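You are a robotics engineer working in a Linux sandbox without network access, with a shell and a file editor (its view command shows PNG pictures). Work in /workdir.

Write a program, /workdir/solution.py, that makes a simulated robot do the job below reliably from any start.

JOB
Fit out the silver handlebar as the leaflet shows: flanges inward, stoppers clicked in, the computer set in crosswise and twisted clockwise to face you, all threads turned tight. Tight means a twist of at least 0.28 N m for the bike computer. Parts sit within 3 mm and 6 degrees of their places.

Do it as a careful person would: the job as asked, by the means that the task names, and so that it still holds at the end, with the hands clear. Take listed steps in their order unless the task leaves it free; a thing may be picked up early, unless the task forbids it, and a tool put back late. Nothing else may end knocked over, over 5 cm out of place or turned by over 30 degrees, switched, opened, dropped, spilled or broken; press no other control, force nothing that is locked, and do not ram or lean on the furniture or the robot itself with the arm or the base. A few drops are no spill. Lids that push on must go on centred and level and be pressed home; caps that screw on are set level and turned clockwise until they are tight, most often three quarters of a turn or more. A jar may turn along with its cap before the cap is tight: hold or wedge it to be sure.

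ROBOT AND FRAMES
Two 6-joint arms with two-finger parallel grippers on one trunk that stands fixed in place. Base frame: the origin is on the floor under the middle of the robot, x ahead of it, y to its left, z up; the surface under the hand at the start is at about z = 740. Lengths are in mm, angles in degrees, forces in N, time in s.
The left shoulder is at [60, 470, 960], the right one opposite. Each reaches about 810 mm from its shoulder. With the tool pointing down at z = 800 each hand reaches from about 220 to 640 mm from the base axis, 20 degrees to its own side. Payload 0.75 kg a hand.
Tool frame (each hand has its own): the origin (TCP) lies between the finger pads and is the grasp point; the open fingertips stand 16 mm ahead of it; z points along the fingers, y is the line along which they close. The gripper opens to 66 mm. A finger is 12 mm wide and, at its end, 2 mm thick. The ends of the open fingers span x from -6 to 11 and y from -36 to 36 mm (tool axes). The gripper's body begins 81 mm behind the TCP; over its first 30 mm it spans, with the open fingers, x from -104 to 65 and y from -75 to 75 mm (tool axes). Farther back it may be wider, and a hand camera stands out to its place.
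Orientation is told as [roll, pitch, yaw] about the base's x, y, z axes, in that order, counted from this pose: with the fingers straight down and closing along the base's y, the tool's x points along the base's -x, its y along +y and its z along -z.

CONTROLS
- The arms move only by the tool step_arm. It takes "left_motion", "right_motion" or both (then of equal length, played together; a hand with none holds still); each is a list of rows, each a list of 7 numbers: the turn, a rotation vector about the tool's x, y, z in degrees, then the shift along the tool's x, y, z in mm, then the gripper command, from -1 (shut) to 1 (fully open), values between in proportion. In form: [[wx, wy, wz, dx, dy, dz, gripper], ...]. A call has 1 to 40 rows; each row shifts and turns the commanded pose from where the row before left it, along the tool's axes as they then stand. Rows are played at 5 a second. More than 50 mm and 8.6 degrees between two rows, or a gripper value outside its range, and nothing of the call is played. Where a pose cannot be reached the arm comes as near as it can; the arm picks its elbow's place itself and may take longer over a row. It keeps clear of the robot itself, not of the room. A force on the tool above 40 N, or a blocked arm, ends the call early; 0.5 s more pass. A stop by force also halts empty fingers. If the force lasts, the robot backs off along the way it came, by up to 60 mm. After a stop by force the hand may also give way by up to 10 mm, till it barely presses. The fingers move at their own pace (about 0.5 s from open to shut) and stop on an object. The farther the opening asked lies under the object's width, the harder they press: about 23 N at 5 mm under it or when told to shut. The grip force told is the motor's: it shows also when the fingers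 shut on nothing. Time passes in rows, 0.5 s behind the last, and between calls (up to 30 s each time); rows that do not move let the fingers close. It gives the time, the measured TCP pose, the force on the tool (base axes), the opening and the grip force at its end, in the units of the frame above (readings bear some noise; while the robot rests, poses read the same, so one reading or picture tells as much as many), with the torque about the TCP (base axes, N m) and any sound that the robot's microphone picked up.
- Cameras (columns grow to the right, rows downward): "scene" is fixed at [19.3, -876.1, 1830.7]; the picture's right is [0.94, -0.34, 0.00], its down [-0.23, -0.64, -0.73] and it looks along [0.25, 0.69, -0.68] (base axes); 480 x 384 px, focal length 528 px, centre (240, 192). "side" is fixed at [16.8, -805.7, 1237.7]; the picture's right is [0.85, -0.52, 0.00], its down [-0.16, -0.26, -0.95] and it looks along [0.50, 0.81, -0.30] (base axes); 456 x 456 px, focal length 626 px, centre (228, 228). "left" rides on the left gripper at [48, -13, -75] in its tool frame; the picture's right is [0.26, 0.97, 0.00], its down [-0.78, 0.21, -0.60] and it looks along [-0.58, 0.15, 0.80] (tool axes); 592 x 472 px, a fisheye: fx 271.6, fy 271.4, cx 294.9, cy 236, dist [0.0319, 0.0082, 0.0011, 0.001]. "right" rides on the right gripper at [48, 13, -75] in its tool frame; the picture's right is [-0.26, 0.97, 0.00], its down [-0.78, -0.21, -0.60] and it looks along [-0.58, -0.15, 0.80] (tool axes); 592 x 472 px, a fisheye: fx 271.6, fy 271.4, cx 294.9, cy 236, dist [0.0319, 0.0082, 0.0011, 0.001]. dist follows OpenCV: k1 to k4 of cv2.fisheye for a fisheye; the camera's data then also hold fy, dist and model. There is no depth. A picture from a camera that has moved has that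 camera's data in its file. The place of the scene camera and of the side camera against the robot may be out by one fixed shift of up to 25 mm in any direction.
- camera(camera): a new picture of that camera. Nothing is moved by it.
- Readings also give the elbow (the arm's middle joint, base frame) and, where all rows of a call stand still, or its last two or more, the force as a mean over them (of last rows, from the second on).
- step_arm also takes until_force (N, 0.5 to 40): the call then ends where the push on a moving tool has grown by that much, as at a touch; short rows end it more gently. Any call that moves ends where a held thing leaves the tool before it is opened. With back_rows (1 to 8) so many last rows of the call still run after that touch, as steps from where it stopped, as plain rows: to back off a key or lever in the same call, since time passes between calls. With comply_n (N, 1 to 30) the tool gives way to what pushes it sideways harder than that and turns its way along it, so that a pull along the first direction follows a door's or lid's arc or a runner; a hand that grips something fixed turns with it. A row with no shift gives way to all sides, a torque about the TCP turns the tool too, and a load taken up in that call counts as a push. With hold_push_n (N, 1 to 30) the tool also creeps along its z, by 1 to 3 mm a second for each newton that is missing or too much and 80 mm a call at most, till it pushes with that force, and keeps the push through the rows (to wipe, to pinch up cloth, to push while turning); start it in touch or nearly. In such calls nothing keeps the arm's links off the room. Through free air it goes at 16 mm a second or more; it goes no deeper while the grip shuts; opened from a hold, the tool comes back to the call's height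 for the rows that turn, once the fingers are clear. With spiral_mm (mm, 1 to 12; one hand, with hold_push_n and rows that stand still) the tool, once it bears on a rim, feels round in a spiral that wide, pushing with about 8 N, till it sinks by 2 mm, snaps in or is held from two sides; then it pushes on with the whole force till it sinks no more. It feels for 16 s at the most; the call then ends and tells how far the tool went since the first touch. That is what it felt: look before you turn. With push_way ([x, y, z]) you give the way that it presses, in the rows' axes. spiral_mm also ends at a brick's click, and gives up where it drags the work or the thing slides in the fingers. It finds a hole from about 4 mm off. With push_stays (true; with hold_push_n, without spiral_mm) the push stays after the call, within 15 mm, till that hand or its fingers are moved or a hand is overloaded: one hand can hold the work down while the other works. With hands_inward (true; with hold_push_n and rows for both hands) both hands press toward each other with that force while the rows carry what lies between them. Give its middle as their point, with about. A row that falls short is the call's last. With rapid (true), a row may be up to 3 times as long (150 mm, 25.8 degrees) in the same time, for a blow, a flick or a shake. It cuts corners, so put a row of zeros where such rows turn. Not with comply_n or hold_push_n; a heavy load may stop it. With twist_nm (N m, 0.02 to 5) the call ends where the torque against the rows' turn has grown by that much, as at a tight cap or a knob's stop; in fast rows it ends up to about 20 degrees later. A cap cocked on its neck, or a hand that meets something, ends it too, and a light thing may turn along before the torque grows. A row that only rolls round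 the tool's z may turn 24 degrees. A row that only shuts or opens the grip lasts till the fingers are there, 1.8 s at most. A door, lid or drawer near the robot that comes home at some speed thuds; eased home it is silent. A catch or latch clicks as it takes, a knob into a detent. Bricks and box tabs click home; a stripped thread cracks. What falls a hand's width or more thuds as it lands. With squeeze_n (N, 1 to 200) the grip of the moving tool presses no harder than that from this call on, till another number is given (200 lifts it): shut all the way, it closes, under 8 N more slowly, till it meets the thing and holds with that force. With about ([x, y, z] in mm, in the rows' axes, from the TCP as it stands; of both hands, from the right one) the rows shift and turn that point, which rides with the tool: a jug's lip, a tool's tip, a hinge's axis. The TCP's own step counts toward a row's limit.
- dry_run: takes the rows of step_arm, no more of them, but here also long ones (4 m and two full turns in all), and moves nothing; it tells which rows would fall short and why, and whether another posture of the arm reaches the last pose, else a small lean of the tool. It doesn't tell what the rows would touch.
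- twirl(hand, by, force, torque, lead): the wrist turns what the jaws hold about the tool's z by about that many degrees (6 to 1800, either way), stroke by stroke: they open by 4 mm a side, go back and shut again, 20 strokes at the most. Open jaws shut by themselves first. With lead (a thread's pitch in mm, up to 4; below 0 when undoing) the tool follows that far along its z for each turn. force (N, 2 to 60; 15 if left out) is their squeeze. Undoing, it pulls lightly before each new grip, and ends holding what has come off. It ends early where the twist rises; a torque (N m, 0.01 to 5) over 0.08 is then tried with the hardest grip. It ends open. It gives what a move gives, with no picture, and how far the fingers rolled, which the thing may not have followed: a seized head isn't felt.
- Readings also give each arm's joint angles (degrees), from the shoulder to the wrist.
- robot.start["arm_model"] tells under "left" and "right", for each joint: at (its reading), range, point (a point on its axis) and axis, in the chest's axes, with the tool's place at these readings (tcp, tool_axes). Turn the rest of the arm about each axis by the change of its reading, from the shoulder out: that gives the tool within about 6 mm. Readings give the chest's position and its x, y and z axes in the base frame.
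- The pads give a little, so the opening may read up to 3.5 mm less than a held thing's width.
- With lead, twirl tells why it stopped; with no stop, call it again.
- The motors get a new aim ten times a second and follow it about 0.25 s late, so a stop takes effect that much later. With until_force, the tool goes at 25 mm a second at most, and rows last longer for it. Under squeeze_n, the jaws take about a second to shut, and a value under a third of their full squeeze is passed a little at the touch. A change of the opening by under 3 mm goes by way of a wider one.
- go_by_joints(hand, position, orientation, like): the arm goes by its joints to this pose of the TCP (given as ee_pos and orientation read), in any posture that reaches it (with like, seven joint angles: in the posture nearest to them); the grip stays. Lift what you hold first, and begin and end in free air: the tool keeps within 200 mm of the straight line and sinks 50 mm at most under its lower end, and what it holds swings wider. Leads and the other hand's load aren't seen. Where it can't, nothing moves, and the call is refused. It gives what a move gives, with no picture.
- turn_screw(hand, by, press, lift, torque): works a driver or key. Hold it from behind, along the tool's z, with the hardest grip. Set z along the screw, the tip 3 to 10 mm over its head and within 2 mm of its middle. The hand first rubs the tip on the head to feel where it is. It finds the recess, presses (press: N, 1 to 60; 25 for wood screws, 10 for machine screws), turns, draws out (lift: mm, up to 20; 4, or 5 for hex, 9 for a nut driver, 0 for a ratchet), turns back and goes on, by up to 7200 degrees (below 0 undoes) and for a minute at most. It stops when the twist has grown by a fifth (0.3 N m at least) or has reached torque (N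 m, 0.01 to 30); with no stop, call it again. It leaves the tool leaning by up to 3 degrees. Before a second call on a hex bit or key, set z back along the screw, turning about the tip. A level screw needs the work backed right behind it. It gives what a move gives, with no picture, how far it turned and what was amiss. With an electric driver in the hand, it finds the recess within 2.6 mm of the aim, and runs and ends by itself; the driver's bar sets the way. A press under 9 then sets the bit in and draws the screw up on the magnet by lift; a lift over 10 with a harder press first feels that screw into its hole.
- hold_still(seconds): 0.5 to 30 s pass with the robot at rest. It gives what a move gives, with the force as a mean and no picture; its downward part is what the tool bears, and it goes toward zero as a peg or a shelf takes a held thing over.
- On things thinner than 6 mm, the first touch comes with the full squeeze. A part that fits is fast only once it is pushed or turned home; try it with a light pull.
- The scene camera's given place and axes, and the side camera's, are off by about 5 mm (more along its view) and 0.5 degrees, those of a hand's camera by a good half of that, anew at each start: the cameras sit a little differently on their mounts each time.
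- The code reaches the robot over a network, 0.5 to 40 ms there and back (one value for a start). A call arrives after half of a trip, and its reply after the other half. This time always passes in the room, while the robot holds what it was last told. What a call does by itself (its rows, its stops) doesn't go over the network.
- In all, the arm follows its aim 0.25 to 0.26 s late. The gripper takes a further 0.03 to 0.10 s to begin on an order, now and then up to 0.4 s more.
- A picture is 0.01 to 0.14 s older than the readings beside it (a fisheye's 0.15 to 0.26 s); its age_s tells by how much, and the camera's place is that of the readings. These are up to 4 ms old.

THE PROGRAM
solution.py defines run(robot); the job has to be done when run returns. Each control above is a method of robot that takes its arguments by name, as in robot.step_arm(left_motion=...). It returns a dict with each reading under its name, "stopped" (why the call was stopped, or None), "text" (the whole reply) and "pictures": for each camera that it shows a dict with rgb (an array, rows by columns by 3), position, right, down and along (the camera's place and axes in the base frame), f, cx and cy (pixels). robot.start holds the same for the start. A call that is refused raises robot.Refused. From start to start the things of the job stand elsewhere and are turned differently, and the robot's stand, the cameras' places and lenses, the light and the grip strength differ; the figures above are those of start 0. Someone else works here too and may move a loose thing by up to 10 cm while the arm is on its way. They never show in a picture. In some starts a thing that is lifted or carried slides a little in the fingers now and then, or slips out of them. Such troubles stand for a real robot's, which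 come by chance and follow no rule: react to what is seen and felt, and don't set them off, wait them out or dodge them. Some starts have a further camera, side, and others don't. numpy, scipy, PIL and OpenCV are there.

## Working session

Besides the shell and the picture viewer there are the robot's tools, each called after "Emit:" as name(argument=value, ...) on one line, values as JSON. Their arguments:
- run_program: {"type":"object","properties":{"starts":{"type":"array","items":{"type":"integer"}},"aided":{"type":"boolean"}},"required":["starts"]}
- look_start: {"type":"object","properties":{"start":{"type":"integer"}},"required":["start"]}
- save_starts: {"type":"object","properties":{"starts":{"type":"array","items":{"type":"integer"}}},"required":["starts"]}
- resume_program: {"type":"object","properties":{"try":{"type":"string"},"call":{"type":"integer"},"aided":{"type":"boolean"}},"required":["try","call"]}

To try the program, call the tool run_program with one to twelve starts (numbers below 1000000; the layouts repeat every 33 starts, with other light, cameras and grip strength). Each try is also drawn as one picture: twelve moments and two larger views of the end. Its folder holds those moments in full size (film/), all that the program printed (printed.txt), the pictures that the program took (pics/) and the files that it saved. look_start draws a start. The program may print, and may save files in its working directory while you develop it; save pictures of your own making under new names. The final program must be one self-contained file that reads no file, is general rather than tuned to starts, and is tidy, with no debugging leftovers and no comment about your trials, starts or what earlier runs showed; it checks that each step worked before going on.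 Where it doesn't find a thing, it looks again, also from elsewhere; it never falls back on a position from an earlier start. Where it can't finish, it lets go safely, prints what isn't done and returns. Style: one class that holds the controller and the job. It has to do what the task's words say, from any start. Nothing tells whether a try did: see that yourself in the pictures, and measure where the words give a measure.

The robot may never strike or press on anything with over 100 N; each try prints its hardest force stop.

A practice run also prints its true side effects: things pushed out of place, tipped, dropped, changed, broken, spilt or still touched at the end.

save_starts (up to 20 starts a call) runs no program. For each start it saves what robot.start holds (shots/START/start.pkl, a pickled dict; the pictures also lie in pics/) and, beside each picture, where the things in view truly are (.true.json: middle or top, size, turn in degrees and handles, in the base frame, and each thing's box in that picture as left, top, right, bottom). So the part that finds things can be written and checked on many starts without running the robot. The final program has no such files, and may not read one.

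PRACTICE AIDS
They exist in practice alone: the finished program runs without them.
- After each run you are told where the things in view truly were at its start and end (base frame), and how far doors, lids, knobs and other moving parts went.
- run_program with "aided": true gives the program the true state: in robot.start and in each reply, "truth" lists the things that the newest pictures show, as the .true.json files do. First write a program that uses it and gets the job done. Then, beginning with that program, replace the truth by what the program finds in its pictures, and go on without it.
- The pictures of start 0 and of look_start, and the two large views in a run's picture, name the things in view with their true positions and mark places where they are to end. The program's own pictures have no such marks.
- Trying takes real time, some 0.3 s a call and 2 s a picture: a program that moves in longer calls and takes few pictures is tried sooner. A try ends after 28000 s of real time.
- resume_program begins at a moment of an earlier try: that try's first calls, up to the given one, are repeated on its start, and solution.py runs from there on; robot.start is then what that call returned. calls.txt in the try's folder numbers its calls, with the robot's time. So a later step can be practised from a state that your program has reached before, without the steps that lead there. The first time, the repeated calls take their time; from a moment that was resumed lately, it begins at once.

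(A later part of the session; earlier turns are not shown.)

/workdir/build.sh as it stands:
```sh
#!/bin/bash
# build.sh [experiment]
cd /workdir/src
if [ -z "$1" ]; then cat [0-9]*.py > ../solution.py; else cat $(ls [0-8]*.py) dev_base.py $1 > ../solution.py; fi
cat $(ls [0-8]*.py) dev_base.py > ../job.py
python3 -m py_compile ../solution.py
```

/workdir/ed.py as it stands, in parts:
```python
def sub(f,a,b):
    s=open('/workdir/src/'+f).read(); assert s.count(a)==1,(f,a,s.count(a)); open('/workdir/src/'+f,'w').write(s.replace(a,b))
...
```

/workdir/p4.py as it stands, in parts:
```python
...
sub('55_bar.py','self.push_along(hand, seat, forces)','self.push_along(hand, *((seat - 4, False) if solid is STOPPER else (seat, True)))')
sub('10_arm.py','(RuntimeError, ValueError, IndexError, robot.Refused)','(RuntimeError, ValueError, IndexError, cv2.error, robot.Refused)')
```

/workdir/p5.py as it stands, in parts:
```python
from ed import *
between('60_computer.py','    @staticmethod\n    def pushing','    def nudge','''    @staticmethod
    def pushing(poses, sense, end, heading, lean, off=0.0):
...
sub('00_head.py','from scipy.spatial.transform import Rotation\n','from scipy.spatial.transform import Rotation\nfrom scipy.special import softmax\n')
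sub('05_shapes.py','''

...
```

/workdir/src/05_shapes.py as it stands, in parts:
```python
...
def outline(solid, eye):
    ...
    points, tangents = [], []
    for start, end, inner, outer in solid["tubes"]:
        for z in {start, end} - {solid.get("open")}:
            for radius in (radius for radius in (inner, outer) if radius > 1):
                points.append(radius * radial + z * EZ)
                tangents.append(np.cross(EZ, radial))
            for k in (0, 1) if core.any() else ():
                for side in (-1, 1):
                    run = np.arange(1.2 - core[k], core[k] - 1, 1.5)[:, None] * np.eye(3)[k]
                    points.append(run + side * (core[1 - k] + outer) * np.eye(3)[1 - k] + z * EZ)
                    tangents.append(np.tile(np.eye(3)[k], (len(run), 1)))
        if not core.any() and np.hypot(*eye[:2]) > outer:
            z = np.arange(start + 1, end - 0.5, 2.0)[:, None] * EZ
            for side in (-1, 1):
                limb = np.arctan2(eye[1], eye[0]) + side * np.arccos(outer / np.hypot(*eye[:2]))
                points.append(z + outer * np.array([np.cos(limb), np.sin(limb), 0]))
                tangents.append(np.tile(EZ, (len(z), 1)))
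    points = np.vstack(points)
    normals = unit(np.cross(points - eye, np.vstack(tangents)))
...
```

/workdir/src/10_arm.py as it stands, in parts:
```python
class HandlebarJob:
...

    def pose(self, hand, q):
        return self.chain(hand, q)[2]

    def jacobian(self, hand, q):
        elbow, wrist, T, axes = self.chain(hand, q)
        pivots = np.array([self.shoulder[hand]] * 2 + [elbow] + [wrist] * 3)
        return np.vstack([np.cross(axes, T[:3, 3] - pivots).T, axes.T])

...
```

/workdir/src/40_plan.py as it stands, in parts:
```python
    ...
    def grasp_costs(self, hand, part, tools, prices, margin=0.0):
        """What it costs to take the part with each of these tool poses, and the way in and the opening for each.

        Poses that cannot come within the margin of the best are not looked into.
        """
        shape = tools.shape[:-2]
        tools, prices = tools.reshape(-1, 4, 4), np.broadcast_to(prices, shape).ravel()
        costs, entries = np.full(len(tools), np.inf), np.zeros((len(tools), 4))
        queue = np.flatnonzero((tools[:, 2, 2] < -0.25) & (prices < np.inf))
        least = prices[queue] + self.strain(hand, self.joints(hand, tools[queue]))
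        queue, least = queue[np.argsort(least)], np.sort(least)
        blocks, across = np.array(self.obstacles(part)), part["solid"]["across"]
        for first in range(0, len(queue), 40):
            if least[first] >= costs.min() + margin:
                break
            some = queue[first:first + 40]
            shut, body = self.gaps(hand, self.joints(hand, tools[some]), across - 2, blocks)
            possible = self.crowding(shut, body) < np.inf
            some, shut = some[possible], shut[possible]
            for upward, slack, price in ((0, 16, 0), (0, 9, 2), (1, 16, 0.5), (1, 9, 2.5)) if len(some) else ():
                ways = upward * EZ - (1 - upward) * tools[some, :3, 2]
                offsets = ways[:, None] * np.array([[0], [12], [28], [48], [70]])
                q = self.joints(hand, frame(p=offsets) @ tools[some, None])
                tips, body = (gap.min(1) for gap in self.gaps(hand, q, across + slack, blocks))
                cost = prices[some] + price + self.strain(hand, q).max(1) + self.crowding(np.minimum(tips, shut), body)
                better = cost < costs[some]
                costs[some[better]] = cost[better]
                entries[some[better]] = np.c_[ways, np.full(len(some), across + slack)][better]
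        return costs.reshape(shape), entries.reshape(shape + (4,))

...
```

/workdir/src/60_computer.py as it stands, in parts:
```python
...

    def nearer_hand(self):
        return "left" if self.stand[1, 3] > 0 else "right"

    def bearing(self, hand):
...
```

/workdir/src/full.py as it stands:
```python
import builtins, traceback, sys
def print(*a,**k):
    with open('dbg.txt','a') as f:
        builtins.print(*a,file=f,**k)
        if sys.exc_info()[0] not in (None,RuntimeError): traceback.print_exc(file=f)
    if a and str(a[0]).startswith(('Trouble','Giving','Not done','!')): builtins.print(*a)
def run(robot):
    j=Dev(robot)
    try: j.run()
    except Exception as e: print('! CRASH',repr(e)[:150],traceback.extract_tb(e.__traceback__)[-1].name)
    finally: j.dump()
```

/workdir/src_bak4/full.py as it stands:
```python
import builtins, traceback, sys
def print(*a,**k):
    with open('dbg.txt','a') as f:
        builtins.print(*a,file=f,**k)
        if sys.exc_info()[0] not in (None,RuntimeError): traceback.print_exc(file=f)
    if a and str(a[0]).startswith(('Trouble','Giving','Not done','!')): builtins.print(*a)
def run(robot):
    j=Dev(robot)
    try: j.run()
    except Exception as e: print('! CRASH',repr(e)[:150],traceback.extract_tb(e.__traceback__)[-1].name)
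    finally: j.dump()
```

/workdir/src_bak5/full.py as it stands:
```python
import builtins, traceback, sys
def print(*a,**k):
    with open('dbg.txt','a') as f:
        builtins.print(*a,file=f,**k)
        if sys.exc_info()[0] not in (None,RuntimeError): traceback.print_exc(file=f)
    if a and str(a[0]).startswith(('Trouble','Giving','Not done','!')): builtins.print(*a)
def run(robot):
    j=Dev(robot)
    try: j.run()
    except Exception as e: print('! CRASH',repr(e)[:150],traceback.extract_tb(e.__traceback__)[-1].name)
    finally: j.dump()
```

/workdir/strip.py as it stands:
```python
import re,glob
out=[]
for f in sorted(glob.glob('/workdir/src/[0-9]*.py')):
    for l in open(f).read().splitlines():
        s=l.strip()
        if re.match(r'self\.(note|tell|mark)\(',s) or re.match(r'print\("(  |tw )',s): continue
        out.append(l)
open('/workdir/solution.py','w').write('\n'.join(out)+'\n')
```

```bash
cd /workdir && rm -rf src_bak6 && cp -r src src_bak6 && ./build.sh full.py && python3 strip.py && python3 -m py_compile solution.py && cat > lint.py <<'E'
import ast,re,builtins
s=open('/workdir/solution.py').read(); t=ast.parse(s)
names=[n.id for n in ast.walk(t) if isinstance(n,ast.Name) and isinstance(n.ctx,ast.Load)]
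attrs=[n.attr for n in ast.walk(t) if isinstance(n,ast.Attribute) and isinstance(n.ctx,ast.Load)]
top=set()
for n in t.body:
    if isinstance(n,(ast.Import,ast.ImportFrom)): top|={(a.asname or a.name) for a in n.names}
    elif isinstance(n,(ast.FunctionDef,ast.ClassDef)): top.add(n.name)
    elif isinstance(n,ast.Assign): top|={x.id for y in n.targets for x in ast.walk(y) if isinstance(x,ast.Name)}
print('unused top',[x for x in top if x not in names])
C=[n for n in t.body if isinstance(n,ast.ClassDef)]; print('classes',[c.name for c in C])
meth={f.name for f in C[0].body if isinstance(f,ast.FunctionDef)}|{x.id for f in C[0].body if isinstance(f,ast.Assign) for x in f.targets}
stored={n.attr for n in ast.walk(t) if isinstance(n,ast.Attribute) and isinstance(n.ctx,ast.Store)}
print('unused members',[m for m in meth|stored if m not in attrs])
print('undefined members',{n.attr for n in ast.walk(t) if isinstance(n,ast.Attribute) and getattr(n.value,'id','')=='self'}-meth-stored)
for f in [n for n in t.body+C[0].body if isinstance(n,ast.FunctionDef)]:
    st={n.id for n in ast.walk(f) if isinstance(n,ast.Name) and isinstance(n.ctx,ast.Store)}|{a.arg for a in ast.walk(f) if isinstance(a,ast.arg)}|{n.name for n in ast.walk(f) if isinstance(n,(ast.FunctionDef,ast.ExceptHandler)) and n is not f}
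    ld={n.id for n in ast.walk(f) if isinstance(n,ast.Name) and isinstance(n.ctx,ast.Load)}
    if st-ld-{'_','self',None}: print(f.name,'unused',st-ld)
    if ld-st-top-set(dir(builtins)): print(f.name,'undefined',ld-st-top-set(dir(builtins)))
    if st&top: print(f.name,'shadows',st&top)
print('no doc',[f.name for f in t.body+C[0].body if isinstance(f,ast.FunctionDef) and not ast.get_docstring(f)])
print('long',[k+1 for k,l in enumerate(s.splitlines()) if len(l)>120]); print(re.findall(r'print\(.*',s))
print('blank runs',[s[:m.start()].count('\n') for m in re.finditer(r'\n\n\n\n|\n\n\n    ',s)], len(s.splitlines()))
E
python3 lint.py
```

```text
unused top []
classes ['HandlebarJob']
unused members ['__init__']
undefined members set()
outline shadows {'run'}
grasp_costs shadows {'better'}
plan_relay unused {'in_hand', '_'}
swivel unused {'in_hand'}
no doc ['unit', 'inverse', 'apply', 'shifted', 'run', '__init__', 'pose', 'jacobian', 'nearer_hand']
long []
['print(f"Trouble: {trouble}.")', 'print(f"Fitted {steps.pop(0)[0]}.")', 'print(f"Giving up: {trouble}.")', 'print(f"Not done: {\', \'.join(step[0] for steps in chains for step in steps)}.")']
blank runs [357, 702] 1879
```

```bash
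cd /workdir && cat > /tmp/e.py <<'E'
from ed import *
sub('05_shapes.py','run = np.arange(1.2','edge = np.arange(1.2')
sub('05_shapes.py','points.append(run + side','points.append(edge + side')
sub('05_shapes.py','(len(run), 1)','(len(edge), 1)')
sub('40_plan.py','''                better = cost < costs[some]
                costs[some[better]] = cost[better]
                entries[some[better]] = np.c_[ways, np.full(len(some), across + slack)][better]
''','''                cheaper = cost < costs[some]
                costs[some[cheaper]] = cost[cheaper]
                entries[some[cheaper]] = np.c_[ways, np.full(len(some), across + slack)][cheaper]
''')
sub('10_arm.py','''    def pose(self, hand, q):
''','''    def pose(self, hand, q):
        """The tool's pose for one or many sets of joint angles."""
''')
sub('10_arm.py','''    def jacobian(self, hand, q):
''','''    def jacobian(self, hand, q):
        """How the tool shifts and turns with each joint."""
''')
sub('60_computer.py','''    def nearer_hand(self):
''','''    def nearer_hand(self):
        """The hand on whose side the mount stands."""
''')
E
PYTHONPATH=.:$PYTHONPATH python3 /tmp/e.py; python3 - <<'E'
s=open('/workdir/strip.py').read()
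s=s.replace("open('/workdir/solution.py','w').write('\\n'.join(out)+'\\n')","open('/workdir/solution.py','w').write(re.sub(r'\\n\\n\\n+    ','\\n\\n    ',re.sub(r'\\n{4,}','\\n\\n\\n','\\n'.join(out)+'\\n')))")
open('/workdir/strip.py','w').write(s)
E
./build.sh full.py; python3 strip.py; python3 lint.py | tail -4; sed -n '160,172p;270,278p' solution.py; grep -n "^\s*#" solution.py | grep -v -- ----- | cut -c1-130 | wc -l
```

```text
no doc ['unit', 'inverse', 'apply', 'shifted', 'run', '__init__']
long []
['print(f"Trouble: {trouble}.")', 'print(f"Fitted {steps.pop(0)[0]}.")', 'print(f"Giving up: {trouble}.")', 'print(f"Not done: {\', \'.join(step[0] for steps in chains for step in steps)}.")']
blank runs [] 1880
    """The image's values at these pixels, interpolated."""
    flat = pixels.reshape(-1, pixels.shape[-2], 2).astype(np.float32)
    values = cv2.remap(image, flat, None, cv2.INTER_LINEAR, borderMode=cv2.BORDER_REPLICATE)
    return values.reshape(pixels.shape[:-1] + image.shape[2:])


# A solid is a stack of tubes (from, to, inner radius, outer radius) along its own z; a core widens it to a rounded box.
# From afar it shows as a patch (colour, radius). Its postures are (tilt of z, turn from the patch's long axis, height).
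COLLAR = {"name": "collar", "across": 30, "colour": "blue", "patch": ("blue", 5),
          "tubes": [(-4.35, 4.35, 11.8, 14.65), (-4.0, 4.0, 11.4, 14.95)],
          "postures": [(90, 90, 32), (180, 0, 4.5), (180, 0, 18)]
          + [(90, yaw, height) for yaw in (90, 55, 125, 20, 160) for height in (30, 15)]}
GRIP = {"name": "grip", "across": 30, "colour": "orange", "patch": ("orange", 16),


def block(T, half, radius=0.0):
    """An obstacle: a box around T whose outline in T's x and y is widened by the radius."""
    return np.r_[inverse(T)[:3].ravel(), half, radius]


def rod(a, b, radius):
    """A round obstacle from a to b."""
18
```

Emit:
run_program(starts=[50017,61234,70459,83121,90210,123456])

```text
start 50017: the program ran to its end; ended at 616 s after 443 calls; force stops 0; side effects: none; picture: runs/059_start50017/film.png
truly, at the start (base frame, mm): lock collar middle [441.0, 285.0, 772.0], turned -154.0 degrees; lock collar middle [526.0, 117.0, 772.0], turned 27.0 degrees; flanged grip middle [484.0, 201.0, 772.0], turned 22.0 degrees; lock collar middle [437.0, -202.0, 772.0], turned -174.0 degrees; lock collar middle [461.0, -389.0, 772.0], turned 7.0 degrees; flanged grip middle [449.0, -296.0, 772.0], turned 3.0 degrees; bar end stopper middle [348.0, 110.0, 753.0], turned -38.0 degrees; bar end stopper middle [403.0, -531.0, 753.0], turned -138.0 degrees; bike computer middle [432.0, -57.0, 750.0], turned -41.0 degrees; left grip rest middle [501.0, 168.0, 756.0], turned -63.0 degrees; right grip rest middle [454.0, -333.0, 756.0], turned -83.0 degrees
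truly, at the end (base frame, mm): lock collar middle [577.0, 116.0, 865.0], turned 6.0 degrees; lock collar middle [564.0, 238.0, 865.0], turned 6.0 degrees; flanged grip middle [571.0, 177.0, 865.0], turned 6.0 degrees; lock collar middle [577.0, -346.0, 865.0], turned -6.0 degrees; lock collar middle [565.0, -468.0, 865.0], turned -6.0 degrees; flanged grip middle [571.0, -407.0, 865.0], turned -6.0 degrees; bar end stopper middle [564.0, 239.0, 865.0], turned -174.0 degrees; bar end stopper middle [565.0, -469.0, 865.0], turned 174.0 degrees; bike computer middle [668.0, -115.0, 887.0], turned -90.0 degrees; cassette lockring middle [398.0, 572.0, 765.0], turned -90.0 degrees; eleven tooth sprocket middle [398.0, 657.0, 766.0], turned -90.0 degrees; right grip rest middle [454.0, -333.0, 756.0], turned -83.0 degrees; finned pad middle [500.0, -661.0, 771.0], turned -90.0 degrees; twelve tooth sprocket middle [398.0, 742.0, 765.0], turned -90.0 degrees; spacer board middle [470.0, 700.0, 754.0], turned -90.0 degrees; finned pad middle [500.0, -713.0, 771.0], turned -90.0 degrees
Fitted the right inner collar.
Fitted the right grip.
Fitted the right outer collar.
Fitted the right stopper.
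Fitted the left inner collar.
Fitted the left grip.
Fitted the left outer collar.
Fitted the left stopper.
Fitted the computer.

start 61234: the program ran to its end; ended at 646 s after 462 calls; force stops 0; side effects: none; picture: runs/059_start61234/film.png
truly, at the start (base frame, mm): lock collar middle [467.0, 311.0, 772.0], turned -173.0 degrees; lock collar middle [494.0, 125.0, 772.0], turned 8.0 degrees; flanged grip middle [481.0, 217.0, 772.0], turned 4.0 degrees; lock collar middle [400.0, -158.0, 772.0], turned 179.0 degrees; lock collar middle [400.0, -346.0, 772.0], turned 0.0 degrees; flanged grip middle [400.0, -253.0, 772.0], turned -4.0 degrees; bar end stopper middle [317.0, 189.0, 753.0], turned -169.0 degrees; bar end stopper middle [482.0, -383.0, 753.0], turned -11.0 degrees; bike computer middle [311.0, -280.0, 750.0], turned -155.0 degrees; left grip rest middle [486.0, 181.0, 756.0], turned -82.0 degrees; right grip rest middle [400.0, -290.0, 756.0], turned -90.0 degrees
truly, at the end (base frame, mm): lock collar middle [527.0, 166.0, 865.0], turned 6.0 degrees; lock collar middle [514.0, 288.0, 865.0], turned 6.0 degrees; flanged grip middle [521.0, 227.0, 865.0], turned 6.0 degrees; lock collar middle [527.0, -296.0, 865.0], turned -6.0 degrees; lock collar middle [514.0, -419.0, 865.0], turned 169.0 degrees; flanged grip middle [521.0, -357.0, 865.0], turned 173.0 degrees; bar end stopper middle [514.0, 289.0, 865.0], turned 6.0 degrees; bar end stopper middle [514.0, -419.0, 865.0], turned -6.0 degrees; bike computer middle [618.0, -65.0, 887.0], turned -90.0 degrees; finned pad middle [450.0, -611.0, 771.0], turned -90.0 degrees; finned pad middle [450.0, -663.0, 771.0], turned -90.0 degrees; eleven tooth sprocket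 middle [348.0, 707.0, 766.0], turned -90.0 degrees; sprocket spacer middle [500.0, 606.0, 767.0], turned -90.0 degrees; pad board middle [450.0, -635.0, 752.0], turned -90.0 degrees; right grip rest middle [400.0, -290.0, 756.0], turned -90.0 degrees; sprocket spacer middle [500.0, 678.0, 767.0], turned -90.0 degrees
Fitted the right inner collar.
Fitted the right grip.
Fitted the right outer collar.
Fitted the right stopper.
Fitted the left inner collar.
Fitted the left grip.
Fitted the left outer collar.
Fitted the left stopper.
Fitted the computer.

start 70459: the program ran to its end; ended at 703 s after 534 calls; force stops 0; side effects: none; picture: runs/059_start70459/film.png
truly, at the start (base frame, mm): lock collar middle [418.0, 395.0, 772.0], turned 171.0 degrees; lock collar middle [394.0, 208.0, 772.0], turned -8.0 degrees; flanged grip middle [406.0, 301.0, 772.0], turned -12.0 degrees; lock collar middle [400.0, -58.0, 772.0], turned 179.0 degrees; lock collar middle [400.0, -246.0, 772.0], turned 0.0 degrees; flanged grip middle [400.0, -153.0, 772.0], turned -4.0 degrees; bar end stopper middle [299.0, -188.0, 753.0], turned -150.0 degrees; bar end stopper middle [338.0, -93.0, 753.0], turned 48.0 degrees; bike computer middle [476.0, -179.0, 750.0], turned -172.0 degrees; right grip rest middle [400.0, -190.0, 756.0], turned -90.0 degrees; left grip rest middle [401.0, 264.0, 756.0], turned -97.0 degrees; handlebar leaflet middle [686.0, -71.0, 873.0], turned -104.0 degrees
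truly, at the end (base frame, mm): lock collar middle [527.0, 266.0, 865.0], turned 6.0 degrees; lock collar middle [514.0, 388.0, 865.0], turned 2.0 degrees; flanged grip middle [521.0, 327.0, 865.0], turned 6.0 degrees; lock collar middle [527.0, -196.0, 865.0], turned -6.0 degrees; lock collar middle [515.0, -318.0, 865.0], turned -6.0 degrees; flanged grip middle [521.0, -257.0, 865.0], turned -6.0 degrees; bar end stopper middle [514.0, -319.0, 865.0], turned -6.0 degrees; bar end stopper middle [514.0, 389.0, 865.0], turned -174.0 degrees; bike computer middle [618.0, 35.0, 887.0], turned -90.0 degrees; finned pad middle [450.0, -511.0, 771.0], turned -90.0 degrees; finned pad middle [450.0, -563.0, 771.0], turned -90.0 degrees; pad board middle [450.0, -535.0, 752.0], turned -90.0 degrees; left grip rest middle [400.0, 264.0, 756.0], turned -98.0 degrees; right grip rest middle [400.0, -190.0, 756.0], turned -90.0 degrees
Fitted the right inner collar.
Fitted the right grip.
Fitted the right outer collar.
Fitted the right stopper.
Fitted the left inner collar.
Fitted the left grip.
Fitted the left outer collar.
Fitted the left stopper.
Fitted the computer.

start 83121: the program ran to its end; ended at 731 s after 514 calls; force stops 0; side effects: none; picture: runs/059_start83121/film.png
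truly, at the start (base frame, mm): lock collar middle [480.0, 389.0, 772.0], turned 172.0 degrees; lock collar middle [459.0, 202.0, 772.0], turned -7.0 degrees; flanged grip middle [469.0, 295.0, 772.0], turned -11.0 degrees; lock collar middle [477.0, -159.0, 772.0], turned 171.0 degrees; lock collar middle [451.0, -345.0, 772.0], turned -8.0 degrees; flanged grip middle [464.0, -253.0, 772.0], turned -13.0 degrees; bar end stopper middle [302.0, 61.0, 753.0], turned -73.0 degrees; bar end stopper middle [314.0, -133.0, 753.0], turned -10.0 degrees; bike computer middle [366.0, -38.0, 750.0], turned 161.0 degrees; right grip rest middle [459.0, -289.0, 756.0], turned -98.0 degrees; left grip rest middle [465.0, 258.0, 756.0], turned -96.0 degrees; handlebar leaflet middle [704.0, 3.0, 873.0], turned -83.0 degrees
truly, at the end (base frame, mm): lock collar middle [527.0, 216.0, 865.0], turned 6.0 degrees; lock collar middle [514.0, 338.0, 865.0], turned 6.0 degrees; flanged grip middle [521.0, 277.0, 865.0], turned 6.0 degrees; lock collar middle [527.0, -246.0, 865.0], turned 174.0 degrees; lock collar middle [514.0, -368.0, 865.0], turned 174.0 degrees; flanged grip middle [521.0, -307.0, 865.0], turned 174.0 degrees; bar end stopper middle [514.0, 339.0, 865.0], turned -174.0 degrees; bar end stopper middle [514.0, -369.0, 865.0], turned 174.0 degrees; bike computer middle [618.0, -15.0, 887.0], turned -91.0 degrees; finned pad middle [450.0, -561.0, 771.0], turned -90.0 degrees; finned pad middle [450.0, -613.0, 771.0], turned -90.0 degrees; cassette lockring middle [348.0, 672.0, 765.0], turned -90.0 degrees; pad board middle [450.0, -585.0, 752.0], turned -90.0 degrees; sprocket spacer middle [500.0, 656.0, 767.0], turned -90.0 degrees; eleven tooth sprocket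 middle [348.0, 757.0, 766.0], turned -90.0 degrees; right grip rest middle [459.0, -290.0, 756.0], turned -98.0 degrees
Fitted the right inner collar.
Fitted the right grip.
Fitted the right outer collar.
Fitted the right stopper.
Fitted the left inner collar.
Fitted the left grip.
Fitted the left outer collar.
Fitted the left stopper.
Trouble: the computer slipped out of the right hand.
Fitted the computer.

start 90210: the program ran to its end; ended at 674 s after 479 calls; force stops 0; side effects: none; picture: runs/059_start90210/film.png
truly, at the start (base frame, mm): lock collar middle [478.0, 369.0, 772.0], turned -180.0 degrees; lock collar middle [483.0, 181.0, 772.0], turned 1.0 degrees; flanged grip middle [481.0, 275.0, 772.0], turned -3.0 degrees; lock collar middle [376.0, -130.0, 772.0], turned 170.0 degrees; lock collar middle [363.0, -318.0, 772.0], turned -4.0 degrees; flanged grip middle [370.0, -224.0, 772.0], turned -7.0 degrees; bar end stopper middle [478.0, -98.0, 753.0], turned 95.0 degrees; bar end stopper middle [329.0, -418.0, 753.0], turned -8.0 degrees; bike computer middle [399.0, 279.0, 750.0], turned 13.0 degrees; left grip rest middle [482.0, 238.0, 756.0], turned -89.0 degrees; right grip rest middle [367.0, -261.0, 756.0], turned -94.0 degrees
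truly, at the end (base frame, mm): lock collar middle [527.0, 216.0, 865.0], turned 6.0 degrees; lock collar middle [514.0, 338.0, 865.0], turned 6.0 degrees; flanged grip middle [521.0, 277.0, 865.0], turned 6.0 degrees; lock collar middle [527.0, -246.0, 865.0], turned -6.0 degrees; lock collar middle [514.0, -368.0, 865.0], turned -5.0 degrees; flanged grip middle [521.0, -307.0, 865.0], turned -6.0 degrees; bar end stopper middle [514.0, 339.0, 865.0], turned -174.0 degrees; bar end stopper middle [514.0, -369.0, 865.0], turned 174.0 degrees; bike computer middle [618.0, -15.0, 887.0], turned -90.0 degrees; finned pad middle [450.0, -561.0, 771.0], turned -90.0 degrees; finned pad middle [450.0, -613.0, 771.0], turned -90.0 degrees; pad board middle [450.0, -585.0, 752.0], turned -90.0 degrees; right grip rest middle [369.0, -261.0, 756.0], turned -94.0 degrees; left grip rest middle [482.0, 237.0, 756.0], turned -89.0 degrees; spacer board middle [420.0, 800.0, 754.0], turned -90.0 degrees
Fitted the right inner collar.
Fitted the right grip.
Fitted the right outer collar.
Fitted the right stopper.
Fitted the left inner collar.
Fitted the left grip.
Fitted the left outer collar.
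Fitted the left stopper.
Fitted the computer.

start 123456: the program ran to its end; ended at 626 s after 481 calls; force stops 0; side effects: none; picture: runs/059_start123456/film.png
truly, at the start (base frame, mm): lock collar middle [425.0, 474.0, 772.0], turned 178.0 degrees; lock collar middle [422.0, 286.0, 772.0], turned -1.0 degrees; flanged grip middle [423.0, 380.0, 772.0], turned -5.0 degrees; lock collar middle [361.0, -21.0, 772.0], turned -172.0 degrees; lock collar middle [399.0, -205.0, 772.0], turned -168.0 degrees; flanged grip middle [380.0, -113.0, 772.0], turned -168.0 degrees; bar end stopper middle [318.0, 387.0, 753.0], turned -63.0 degrees; bar end stopper middle [362.0, -248.0, 752.0], turned -51.0 degrees; bike computer middle [325.0, 115.0, 750.0], turned -138.0 degrees; finned pad middle [450.0, -461.0, 771.0], turned -90.0 degrees; finned pad middle [450.0, -513.0, 771.0], turned -90.0 degrees; pad board middle [450.0, -485.0, 752.0], turned -90.0 degrees; left grip rest middle [423.0, 343.0, 756.0], turned -91.0 degrees; pin board middle [450.0, -755.0, 754.0], turned -90.0 degrees; brake leaflet middle [729.0, -620.0, 873.0], turned -90.0 degrees; right grip rest middle [387.0, -149.0, 756.0], turned -78.0 degrees
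truly, at the end (base frame, mm): lock collar middle [527.0, 316.0, 865.0], turned 6.0 degrees; lock collar middle [514.0, 438.0, 865.0], turned -174.0 degrees; flanged grip middle [521.0, 377.0, 865.0], turned 6.0 degrees; lock collar middle [527.0, -146.0, 865.0], turned -6.0 degrees; lock collar middle [514.0, -268.0, 865.0], turned -6.0 degrees; flanged grip middle [521.0, -207.0, 865.0], turned -6.0 degrees; bar end stopper middle [514.0, 439.0, 865.0], turned 6.0 degrees; bar end stopper middle [514.0, -269.0, 865.0], turned -6.0 degrees; bike computer middle [618.0, 85.0, 887.0], turned -91.0 degrees; finned pad middle [450.0, -513.0, 771.0], turned -90.0 degrees; finned pad middle [450.0, -461.0, 771.0], turned -90.0 degrees; pad board middle [450.0, -485.0, 752.0], turned -90.0 degrees; left grip rest middle [420.0, 344.0, 756.0], turned -90.0 degrees; cassette lockring middle [348.0, 772.0, 765.0], turned -90.0 degrees; pin board middle [450.0, -755.0, 754.0], turned -90.0 degrees
Fitted the right inner collar.
Fitted the right grip.
Fitted the right outer collar.
Fitted the right stopper.
Fitted the left inner collar.
Fitted the left grip.
Fitted the left outer collar.
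Fitted the left stopper.
Fitted the computer.
```

```bash
cd /workdir && md5sum solution.py && wc solution.py && python3 lint.py; ls
```

```text
f565cc570f4e6318941276440070e188  solution.py
  1880  13071 102635 solution.py
unused top ['run']
classes ['HandlebarJob']
unused members ['__init__']
undefined members set()
plan_relay unused {'_', 'in_hand'}
swivel unused {'in_hand'}
no doc ['unit', 'inverse', 'apply', 'shifted', 'run', '__init__']
long []
['print(f"Trouble: {trouble}.")', 'print(f"Fitted {steps.pop(0)[0]}.")', 'print(f"Giving up: {trouble}.")', 'print(f"Not done: {\', \'.join(step[0] for steps in chains for step in steps)}.")']
blank runs [] 1880
__pycache__
build.sh
cal_006_start0.pkl
cal_006_start13.pkl
cal_006_start24.pkl
cal_006_start3.pkl
cal_006_start41.pkl
cal_006_start55.pkl
ed.py
fit0.py
fit_005_start1.pkl
fit_005_start7.pkl
geo0.py
job.py
kin0.py
lib0.py
lint.py
mock.py
mont.py
mounts.pkl
o1.txt
o2.txt
p1.py
p2.py
p3.py
p4.py
p5.py
pics
pts_0.pkl
pts_13.pkl
pts_24.pkl
pts_3.pkl
pts_41.pkl
pts_55.pkl
runs
sfm.py
sfm_005_start1.pkl
sfm_005_start7.pkl
shots
sm.sh
solution.py
src
src_bak1
src_bak2
src_bak3
src_bak4
src_bak5
src_bak6
start0
strip.py
survey.py
survey.txt
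t1.py
t10.py
t11.py
t12.py
t13.py
t14.py
t15.py
t16.py
t17.py
t18.py
t19.py
t2.py
t20.py
t21.py
t22.py
t23.py
t24.py
t25.py
t26.py
t27.py
t28.py
t29.py
t3.py
t30.py
t31.py
t32.py
t33.py
t34.py
t35.py
t36.py
t37.py
t38.py
t39.py
t4.py
t40.py
t41.py
t42.py
t43.py
t44.py
t45.py
t46.py
t47.py
t5.py
t6.py
t7.py
t8.py
t9.py
trace.py
util.py
view
```

Emit:
run_program(starts=[200003,314159,424242,555001,677777,808080])

```text
start 200003: the program ran to its end; ended at 622 s after 447 calls; force stops 0; side effects: none; picture: runs/060_start200003/film.png
truly, at the start (base frame, mm): lock collar middle [478.0, 450.0, 772.0], turned 162.0 degrees; lock collar middle [424.0, 270.0, 772.0], turned -17.0 degrees; flanged grip middle [451.0, 359.0, 772.0], turned -21.0 degrees; lock collar middle [449.0, -77.0, 772.0], turned 173.0 degrees; lock collar middle [429.0, -264.0, 772.0], turned -6.0 degrees; flanged grip middle [439.0, -171.0, 772.0], turned -11.0 degrees; bar end stopper middle [453.0, 119.0, 753.0], turned -5.0 degrees; bar end stopper middle [314.0, -115.0, 753.0], turned 135.0 degrees; bike computer middle [343.0, 89.0, 750.0], turned 15.0 degrees; right grip rest middle [435.0, -208.0, 756.0], turned -96.0 degrees; handlebar leaflet middle [683.0, 3.0, 873.0], turned -77.0 degrees; left grip rest middle [440.0, 324.0, 756.0], turned -107.0 degrees
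truly, at the end (base frame, mm): lock collar middle [527.0, 266.0, 865.0], turned 6.0 degrees; lock collar middle [514.0, 388.0, 865.0], turned 8.0 degrees; flanged grip middle [521.0, 327.0, 865.0], turned 6.0 degrees; lock collar middle [527.0, -196.0, 865.0], turned -6.0 degrees; lock collar middle [514.0, -318.0, 865.0], turned -6.0 degrees; flanged grip middle [521.0, -257.0, 865.0], turned 174.0 degrees; bar end stopper middle [514.0, 389.0, 865.0], turned 6.0 degrees; bar end stopper middle [514.0, -319.0, 865.0], turned -6.0 degrees; bike computer middle [618.0, 35.0, 887.0], turned -89.0 degrees; finned pad middle [450.0, -511.0, 771.0], turned -90.0 degrees; finned pad middle [450.0, -563.0, 771.0], turned -90.0 degrees; pad board middle [450.0, -535.0, 752.0], turned -90.0 degrees; cassette lockring middle [348.0, 722.0, 765.0], turned -90.0 degrees; left grip rest middle [441.0, 324.0, 756.0], turned -107.0 degrees; sprocket spacer middle [430.0, 742.0, 767.0], turned -90.0 degrees; sprocket spacer middle [500.0, 706.0, 767.0], turned -90.0 degrees
Fitted the right inner collar.
Fitted the right grip.
Fitted the right outer collar.
Fitted the right stopper.
Fitted the left inner collar.
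Fitted the left grip.
Fitted the left outer collar.
Fitted the left stopper.
Fitted the computer.

start 314159: the program ran to its end; ended at 569 s after 417 calls; force stops 0; side effects: none; picture: runs/060_start314159/film.png
truly, at the start (base frame, mm): lock collar middle [459.0, 366.0, 772.0], turned 180.0 degrees; lock collar middle [463.0, 178.0, 772.0], turned 1.0 degrees; flanged grip middle [461.0, 272.0, 772.0], turned -3.0 degrees; lock collar middle [332.0, -98.0, 772.0], turned -175.0 degrees; lock collar middle [351.0, -285.0, 772.0], turned 6.0 degrees; flanged grip middle [342.0, -192.0, 772.0], turned 1.0 degrees; bar end stopper middle [314.0, 363.0, 753.0], turned 10.0 degrees; bar end stopper middle [457.0, -314.0, 753.0], turned -72.0 degrees; bike computer middle [364.0, 40.0, 750.0], turned 108.0 degrees; right grip rest middle [346.0, -229.0, 756.0], turned -84.0 degrees; left grip rest middle [462.0, 235.0, 756.0], turned -89.0 degrees
truly, at the end (base frame, mm): lock collar middle [527.0, 216.0, 865.0], turned 6.0 degrees; lock collar middle [514.0, 338.0, 865.0], turned 6.0 degrees; flanged grip middle [521.0, 277.0, 865.0], turned 6.0 degrees; lock collar middle [527.0, -246.0, 865.0], turned -6.0 degrees; lock collar middle [514.0, -368.0, 865.0], turned 171.0 degrees; flanged grip middle [521.0, -307.0, 865.0], turned 174.0 degrees; bar end stopper middle [514.0, 339.0, 865.0], turned 6.0 degrees; bar end stopper middle [514.0, -369.0, 865.0], turned 174.0 degrees; bike computer middle [618.0, -15.0, 887.0], turned -90.0 degrees; finned pad middle [450.0, -561.0, 771.0], turned -90.0 degrees; finned pad middle [450.0, -613.0, 771.0], turned -90.0 degrees; cassette lockring middle [348.0, 672.0, 765.0], turned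 -90.0 degrees; pad board middle [450.0, -585.0, 752.0], turned -90.0 degrees; eleven tooth sprocket middle [348.0, 757.0, 766.0], turned -90.0 degrees; right grip rest middle [345.0, -229.0, 756.0], turned -84.0 degrees; left grip rest middle [463.0, 235.0, 756.0], turned -89.0 degrees
Fitted the right inner collar.
Fitted the right grip.
Fitted the right outer collar.
Fitted the right stopper.
Fitted the left inner collar.
Fitted the left grip.
Fitted the left outer collar.
Fitted the left stopper.
Fitted the computer.

start 424242: the program ran to its end; ended at 670 s after 462 calls; force stops 0; side effects: none; picture: runs/060_start424242/film.png
truly, at the start (base frame, mm): lock collar middle [480.0, 389.0, 772.0], turned 172.0 degrees; lock collar middle [459.0, 202.0, 772.0], turned -6.0 degrees; flanged grip middle [469.0, 295.0, 772.0], turned -11.0 degrees; lock collar middle [477.0, -159.0, 772.0], turned 171.0 degrees; lock collar middle [451.0, -345.0, 772.0], turned -8.0 degrees; flanged grip middle [464.0, -253.0, 772.0], turned -12.0 degrees; bar end stopper middle [302.0, 61.0, 753.0], turned -73.0 degrees; bar end stopper middle [314.0, -133.0, 753.0], turned -10.0 degrees; bike computer middle [366.0, -38.0, 750.0], turned 161.0 degrees; right grip rest middle [459.0, -289.0, 756.0], turned -98.0 degrees; left grip rest middle [465.0, 258.0, 756.0], turned -96.0 degrees; handlebar leaflet middle [704.0, 3.0, 873.0], turned -83.0 degrees
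truly, at the end (base frame, mm): lock collar middle [527.0, 216.0, 865.0], turned 6.0 degrees; lock collar middle [514.0, 338.0, 865.0], turned 6.0 degrees; flanged grip middle [521.0, 277.0, 865.0], turned 6.0 degrees; lock collar middle [527.0, -246.0, 865.0], turned 174.0 degrees; lock collar middle [515.0, -368.0, 865.0], turned 177.0 degrees; flanged grip middle [521.0, -307.0, 865.0], turned 174.0 degrees; bar end stopper middle [514.0, 339.0, 865.0], turned -174.0 degrees; bar end stopper middle [514.0, -369.0, 865.0], turned 174.0 degrees; bike computer middle [618.0, -15.0, 887.0], turned -90.0 degrees; finned pad middle [450.0, -561.0, 771.0], turned -90.0 degrees; finned pad middle [450.0, -613.0, 771.0], turned -90.0 degrees; cassette lockring middle [348.0, 672.0, 765.0], turned -90.0 degrees; pad board middle [450.0, -585.0, 752.0], turned -90.0 degrees; sprocket spacer middle [500.0, 656.0, 767.0], turned -90.0 degrees; eleven tooth sprocket middle [348.0, 757.0, 766.0], turned -90.0 degrees; right grip rest middle [460.0, -290.0, 756.0], turned -98.0 degrees
Fitted the right inner collar.
Fitted the right grip.
Fitted the right outer collar.
Fitted the right stopper.
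Fitted the left inner collar.
Fitted the left grip.
Fitted the left outer collar.
Fitted the left stopper.
Fitted the computer.

start 555001: the program ran to its end; ended at 644 s after 462 calls; force stops 0; side effects: none; picture: runs/060_start555001/film.png
truly, at the start (base frame, mm): lock collar middle [451.0, 377.0, 772.0], turned 167.0 degrees; lock collar middle [412.0, 193.0, 772.0], turned -12.0 degrees; flanged grip middle [432.0, 284.0, 772.0], turned -16.0 degrees; lock collar middle [428.0, -105.0, 772.0], turned 174.0 degrees; lock collar middle [414.0, -292.0, 772.0], turned -4.0 degrees; flanged grip middle [421.0, -199.0, 772.0], turned -9.0 degrees; bar end stopper middle [312.0, 390.0, 753.0], turned 116.0 degrees; bar end stopper middle [368.0, -7.0, 753.0], turned -70.0 degrees; bike computer middle [317.0, -180.0, 750.0], turned 180.0 degrees; left grip rest middle [424.0, 248.0, 756.0], turned -102.0 degrees; right grip rest middle [418.0, -236.0, 756.0], turned -94.0 degrees
truly, at the end (base frame, mm): lock collar middle [527.0, 266.0, 865.0], turned 6.0 degrees; lock collar middle [514.0, 388.0, 865.0], turned -174.0 degrees; flanged grip middle [521.0, 327.0, 865.0], turned 6.0 degrees; lock collar middle [527.0, -196.0, 865.0], turned -6.0 degrees; lock collar middle [514.0, -319.0, 865.0], turned 166.0 degrees; flanged grip middle [521.0, -257.0, 865.0], turned 174.0 degrees; bar end stopper middle [514.0, 389.0, 865.0], turned 6.0 degrees; bar end stopper middle [514.0, -319.0, 865.0], turned 174.0 degrees; bike computer middle [618.0, 35.0, 887.0], turned -90.0 degrees; finned pad middle [450.0, -511.0, 771.0], turned -90.0 degrees; finned pad middle [450.0, -563.0, 771.0], turned -90.0 degrees; pad board middle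 [450.0, -535.0, 752.0], turned -90.0 degrees; cassette lockring middle [348.0, 722.0, 765.0], turned -90.0 degrees; left grip rest middle [426.0, 249.0, 756.0], turned -102.0 degrees; right grip rest middle [418.0, -236.0, 756.0], turned -95.0 degrees
Fitted the right inner collar.
Fitted the right grip.
Fitted the right outer collar.
Fitted the right stopper.
Fitted the left inner collar.
Fitted the left grip.
Fitted the left outer collar.
Fitted the left stopper.
Fitted the computer.

start 677777: the program ran to its end; ended at 604 s after 437 calls; force stops 0; side effects: none; picture: runs/060_start677777/film.png
truly, at the start (base frame, mm): lock collar middle [478.0, 450.0, 772.0], turned 162.0 degrees; lock collar middle [424.0, 270.0, 772.0], turned -17.0 degrees; flanged grip middle [451.0, 359.0, 772.0], turned -21.0 degrees; lock collar middle [449.0, -77.0, 772.0], turned 173.0 degrees; lock collar middle [429.0, -264.0, 772.0], turned -6.0 degrees; flanged grip middle [439.0, -171.0, 772.0], turned -11.0 degrees; bar end stopper middle [453.0, 119.0, 753.0], turned -5.0 degrees; bar end stopper middle [314.0, -115.0, 753.0], turned 135.0 degrees; bike computer middle [343.0, 89.0, 750.0], turned 15.0 degrees; right grip rest middle [435.0, -208.0, 756.0], turned -96.0 degrees; left grip rest middle [440.0, 324.0, 756.0], turned -107.0 degrees; handlebar leaflet middle [683.0, 3.0, 873.0], turned -77.0 degrees
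truly, at the end (base frame, mm): lock collar middle [514.0, 388.0, 865.0], turned -174.0 degrees; flanged grip middle [521.0, 327.0, 865.0], turned 6.0 degrees; lock collar middle [527.0, -196.0, 865.0], turned -6.0 degrees; lock collar middle [514.0, -318.0, 865.0], turned -6.0 degrees; flanged grip middle [521.0, -257.0, 865.0], turned 174.0 degrees; bar end stopper middle [514.0, 389.0, 865.0], turned 6.0 degrees; bar end stopper middle [514.0, -319.0, 865.0], turned -6.0 degrees; bike computer middle [618.0, 35.0, 887.0], turned -89.0 degrees; finned pad middle [450.0, -511.0, 771.0], turned -90.0 degrees; finned pad middle [450.0, -563.0, 771.0], turned -90.0 degrees; pad board middle [450.0, -535.0, 752.0], turned -90.0 degrees; cassette lockring middle [348.0, 722.0, 765.0], turned -90.0 degrees; left grip rest middle [441.0, 324.0, 756.0], turned -107.0 degrees; right grip rest middle [435.0, -208.0, 756.0], turned -96.0 degrees
Fitted the right inner collar.
Fitted the right grip.
Fitted the right outer collar.
Fitted the right stopper.
Fitted the left inner collar.
Fitted the left grip.
Fitted the left outer collar.
Fitted the left stopper.
Fitted the computer.

start 808080: the program ran to its end; ended at 690 s after 520 calls; force stops 0; side effects: none; picture: runs/060_start808080/film.png
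truly, at the start (base frame, mm): lock collar middle [421.0, 239.0, 772.0], turned 156.0 degrees; lock collar middle [349.0, 66.0, 772.0], turned -23.0 degrees; flanged grip middle [385.0, 152.0, 772.0], turned -27.0 degrees; lock collar middle [400.0, -158.0, 772.0], turned 179.0 degrees; lock collar middle [400.0, -346.0, 772.0], turned 0.0 degrees; flanged grip middle [400.0, -253.0, 772.0], turned -4.0 degrees; bar end stopper middle [497.0, 60.0, 753.0], turned 2.0 degrees; bar end stopper middle [464.0, -264.0, 753.0], turned -67.0 degrees; bike computer middle [309.0, -197.0, 750.0], turned -154.0 degrees; left grip rest middle [370.0, 118.0, 756.0], turned -113.0 degrees; right grip rest middle [400.0, -290.0, 756.0], turned -90.0 degrees; handlebar leaflet middle [711.0, 7.0, 873.0], turned -100.0 degrees
truly, at the end (base frame, mm): lock collar middle [527.0, 166.0, 865.0], turned 6.0 degrees; lock collar middle [514.0, 288.0, 865.0], turned -177.0 degrees; flanged grip middle [521.0, 227.0, 865.0], turned -175.0 degrees; lock collar middle [527.0, -296.0, 865.0], turned -6.0 degrees; lock collar middle [514.0, -418.0, 865.0], turned 175.0 degrees; flanged grip middle [521.0, -357.0, 865.0], turned 174.0 degrees; bar end stopper middle [514.0, 289.0, 865.0], turned -174.0 degrees; bar end stopper middle [514.0, -419.0, 865.0], turned 174.0 degrees; bike computer middle [618.0, -65.0, 887.0], turned -90.0 degrees; cassette lockring middle [348.0, 622.0, 765.0], turned -90.0 degrees; finned pad middle [450.0, -611.0, 771.0], turned -90.0 degrees; finned pad middle [450.0, -663.0, 771.0], turned -90.0 degrees; eleven tooth sprocket middle [348.0, 707.0, 766.0], turned -90.0 degrees; pad board middle [450.0, -635.0, 752.0], turned -90.0 degrees; right grip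 rest middle [399.0, -290.0, 756.0], turned -90.0 degrees; twelve tooth sprocket middle [348.0, 792.0, 765.0], turned -90.0 degrees
Fitted the right inner collar.
Fitted the right grip.
Fitted the right outer collar.
Trouble: the stopper is not where it was.
Fitted the right stopper.
Fitted the left inner collar.
Fitted the left grip.
Fitted the left outer collar.
Fitted the left stopper.
Trouble: the computer slipped out of the right hand.
Fitted the computer.
```

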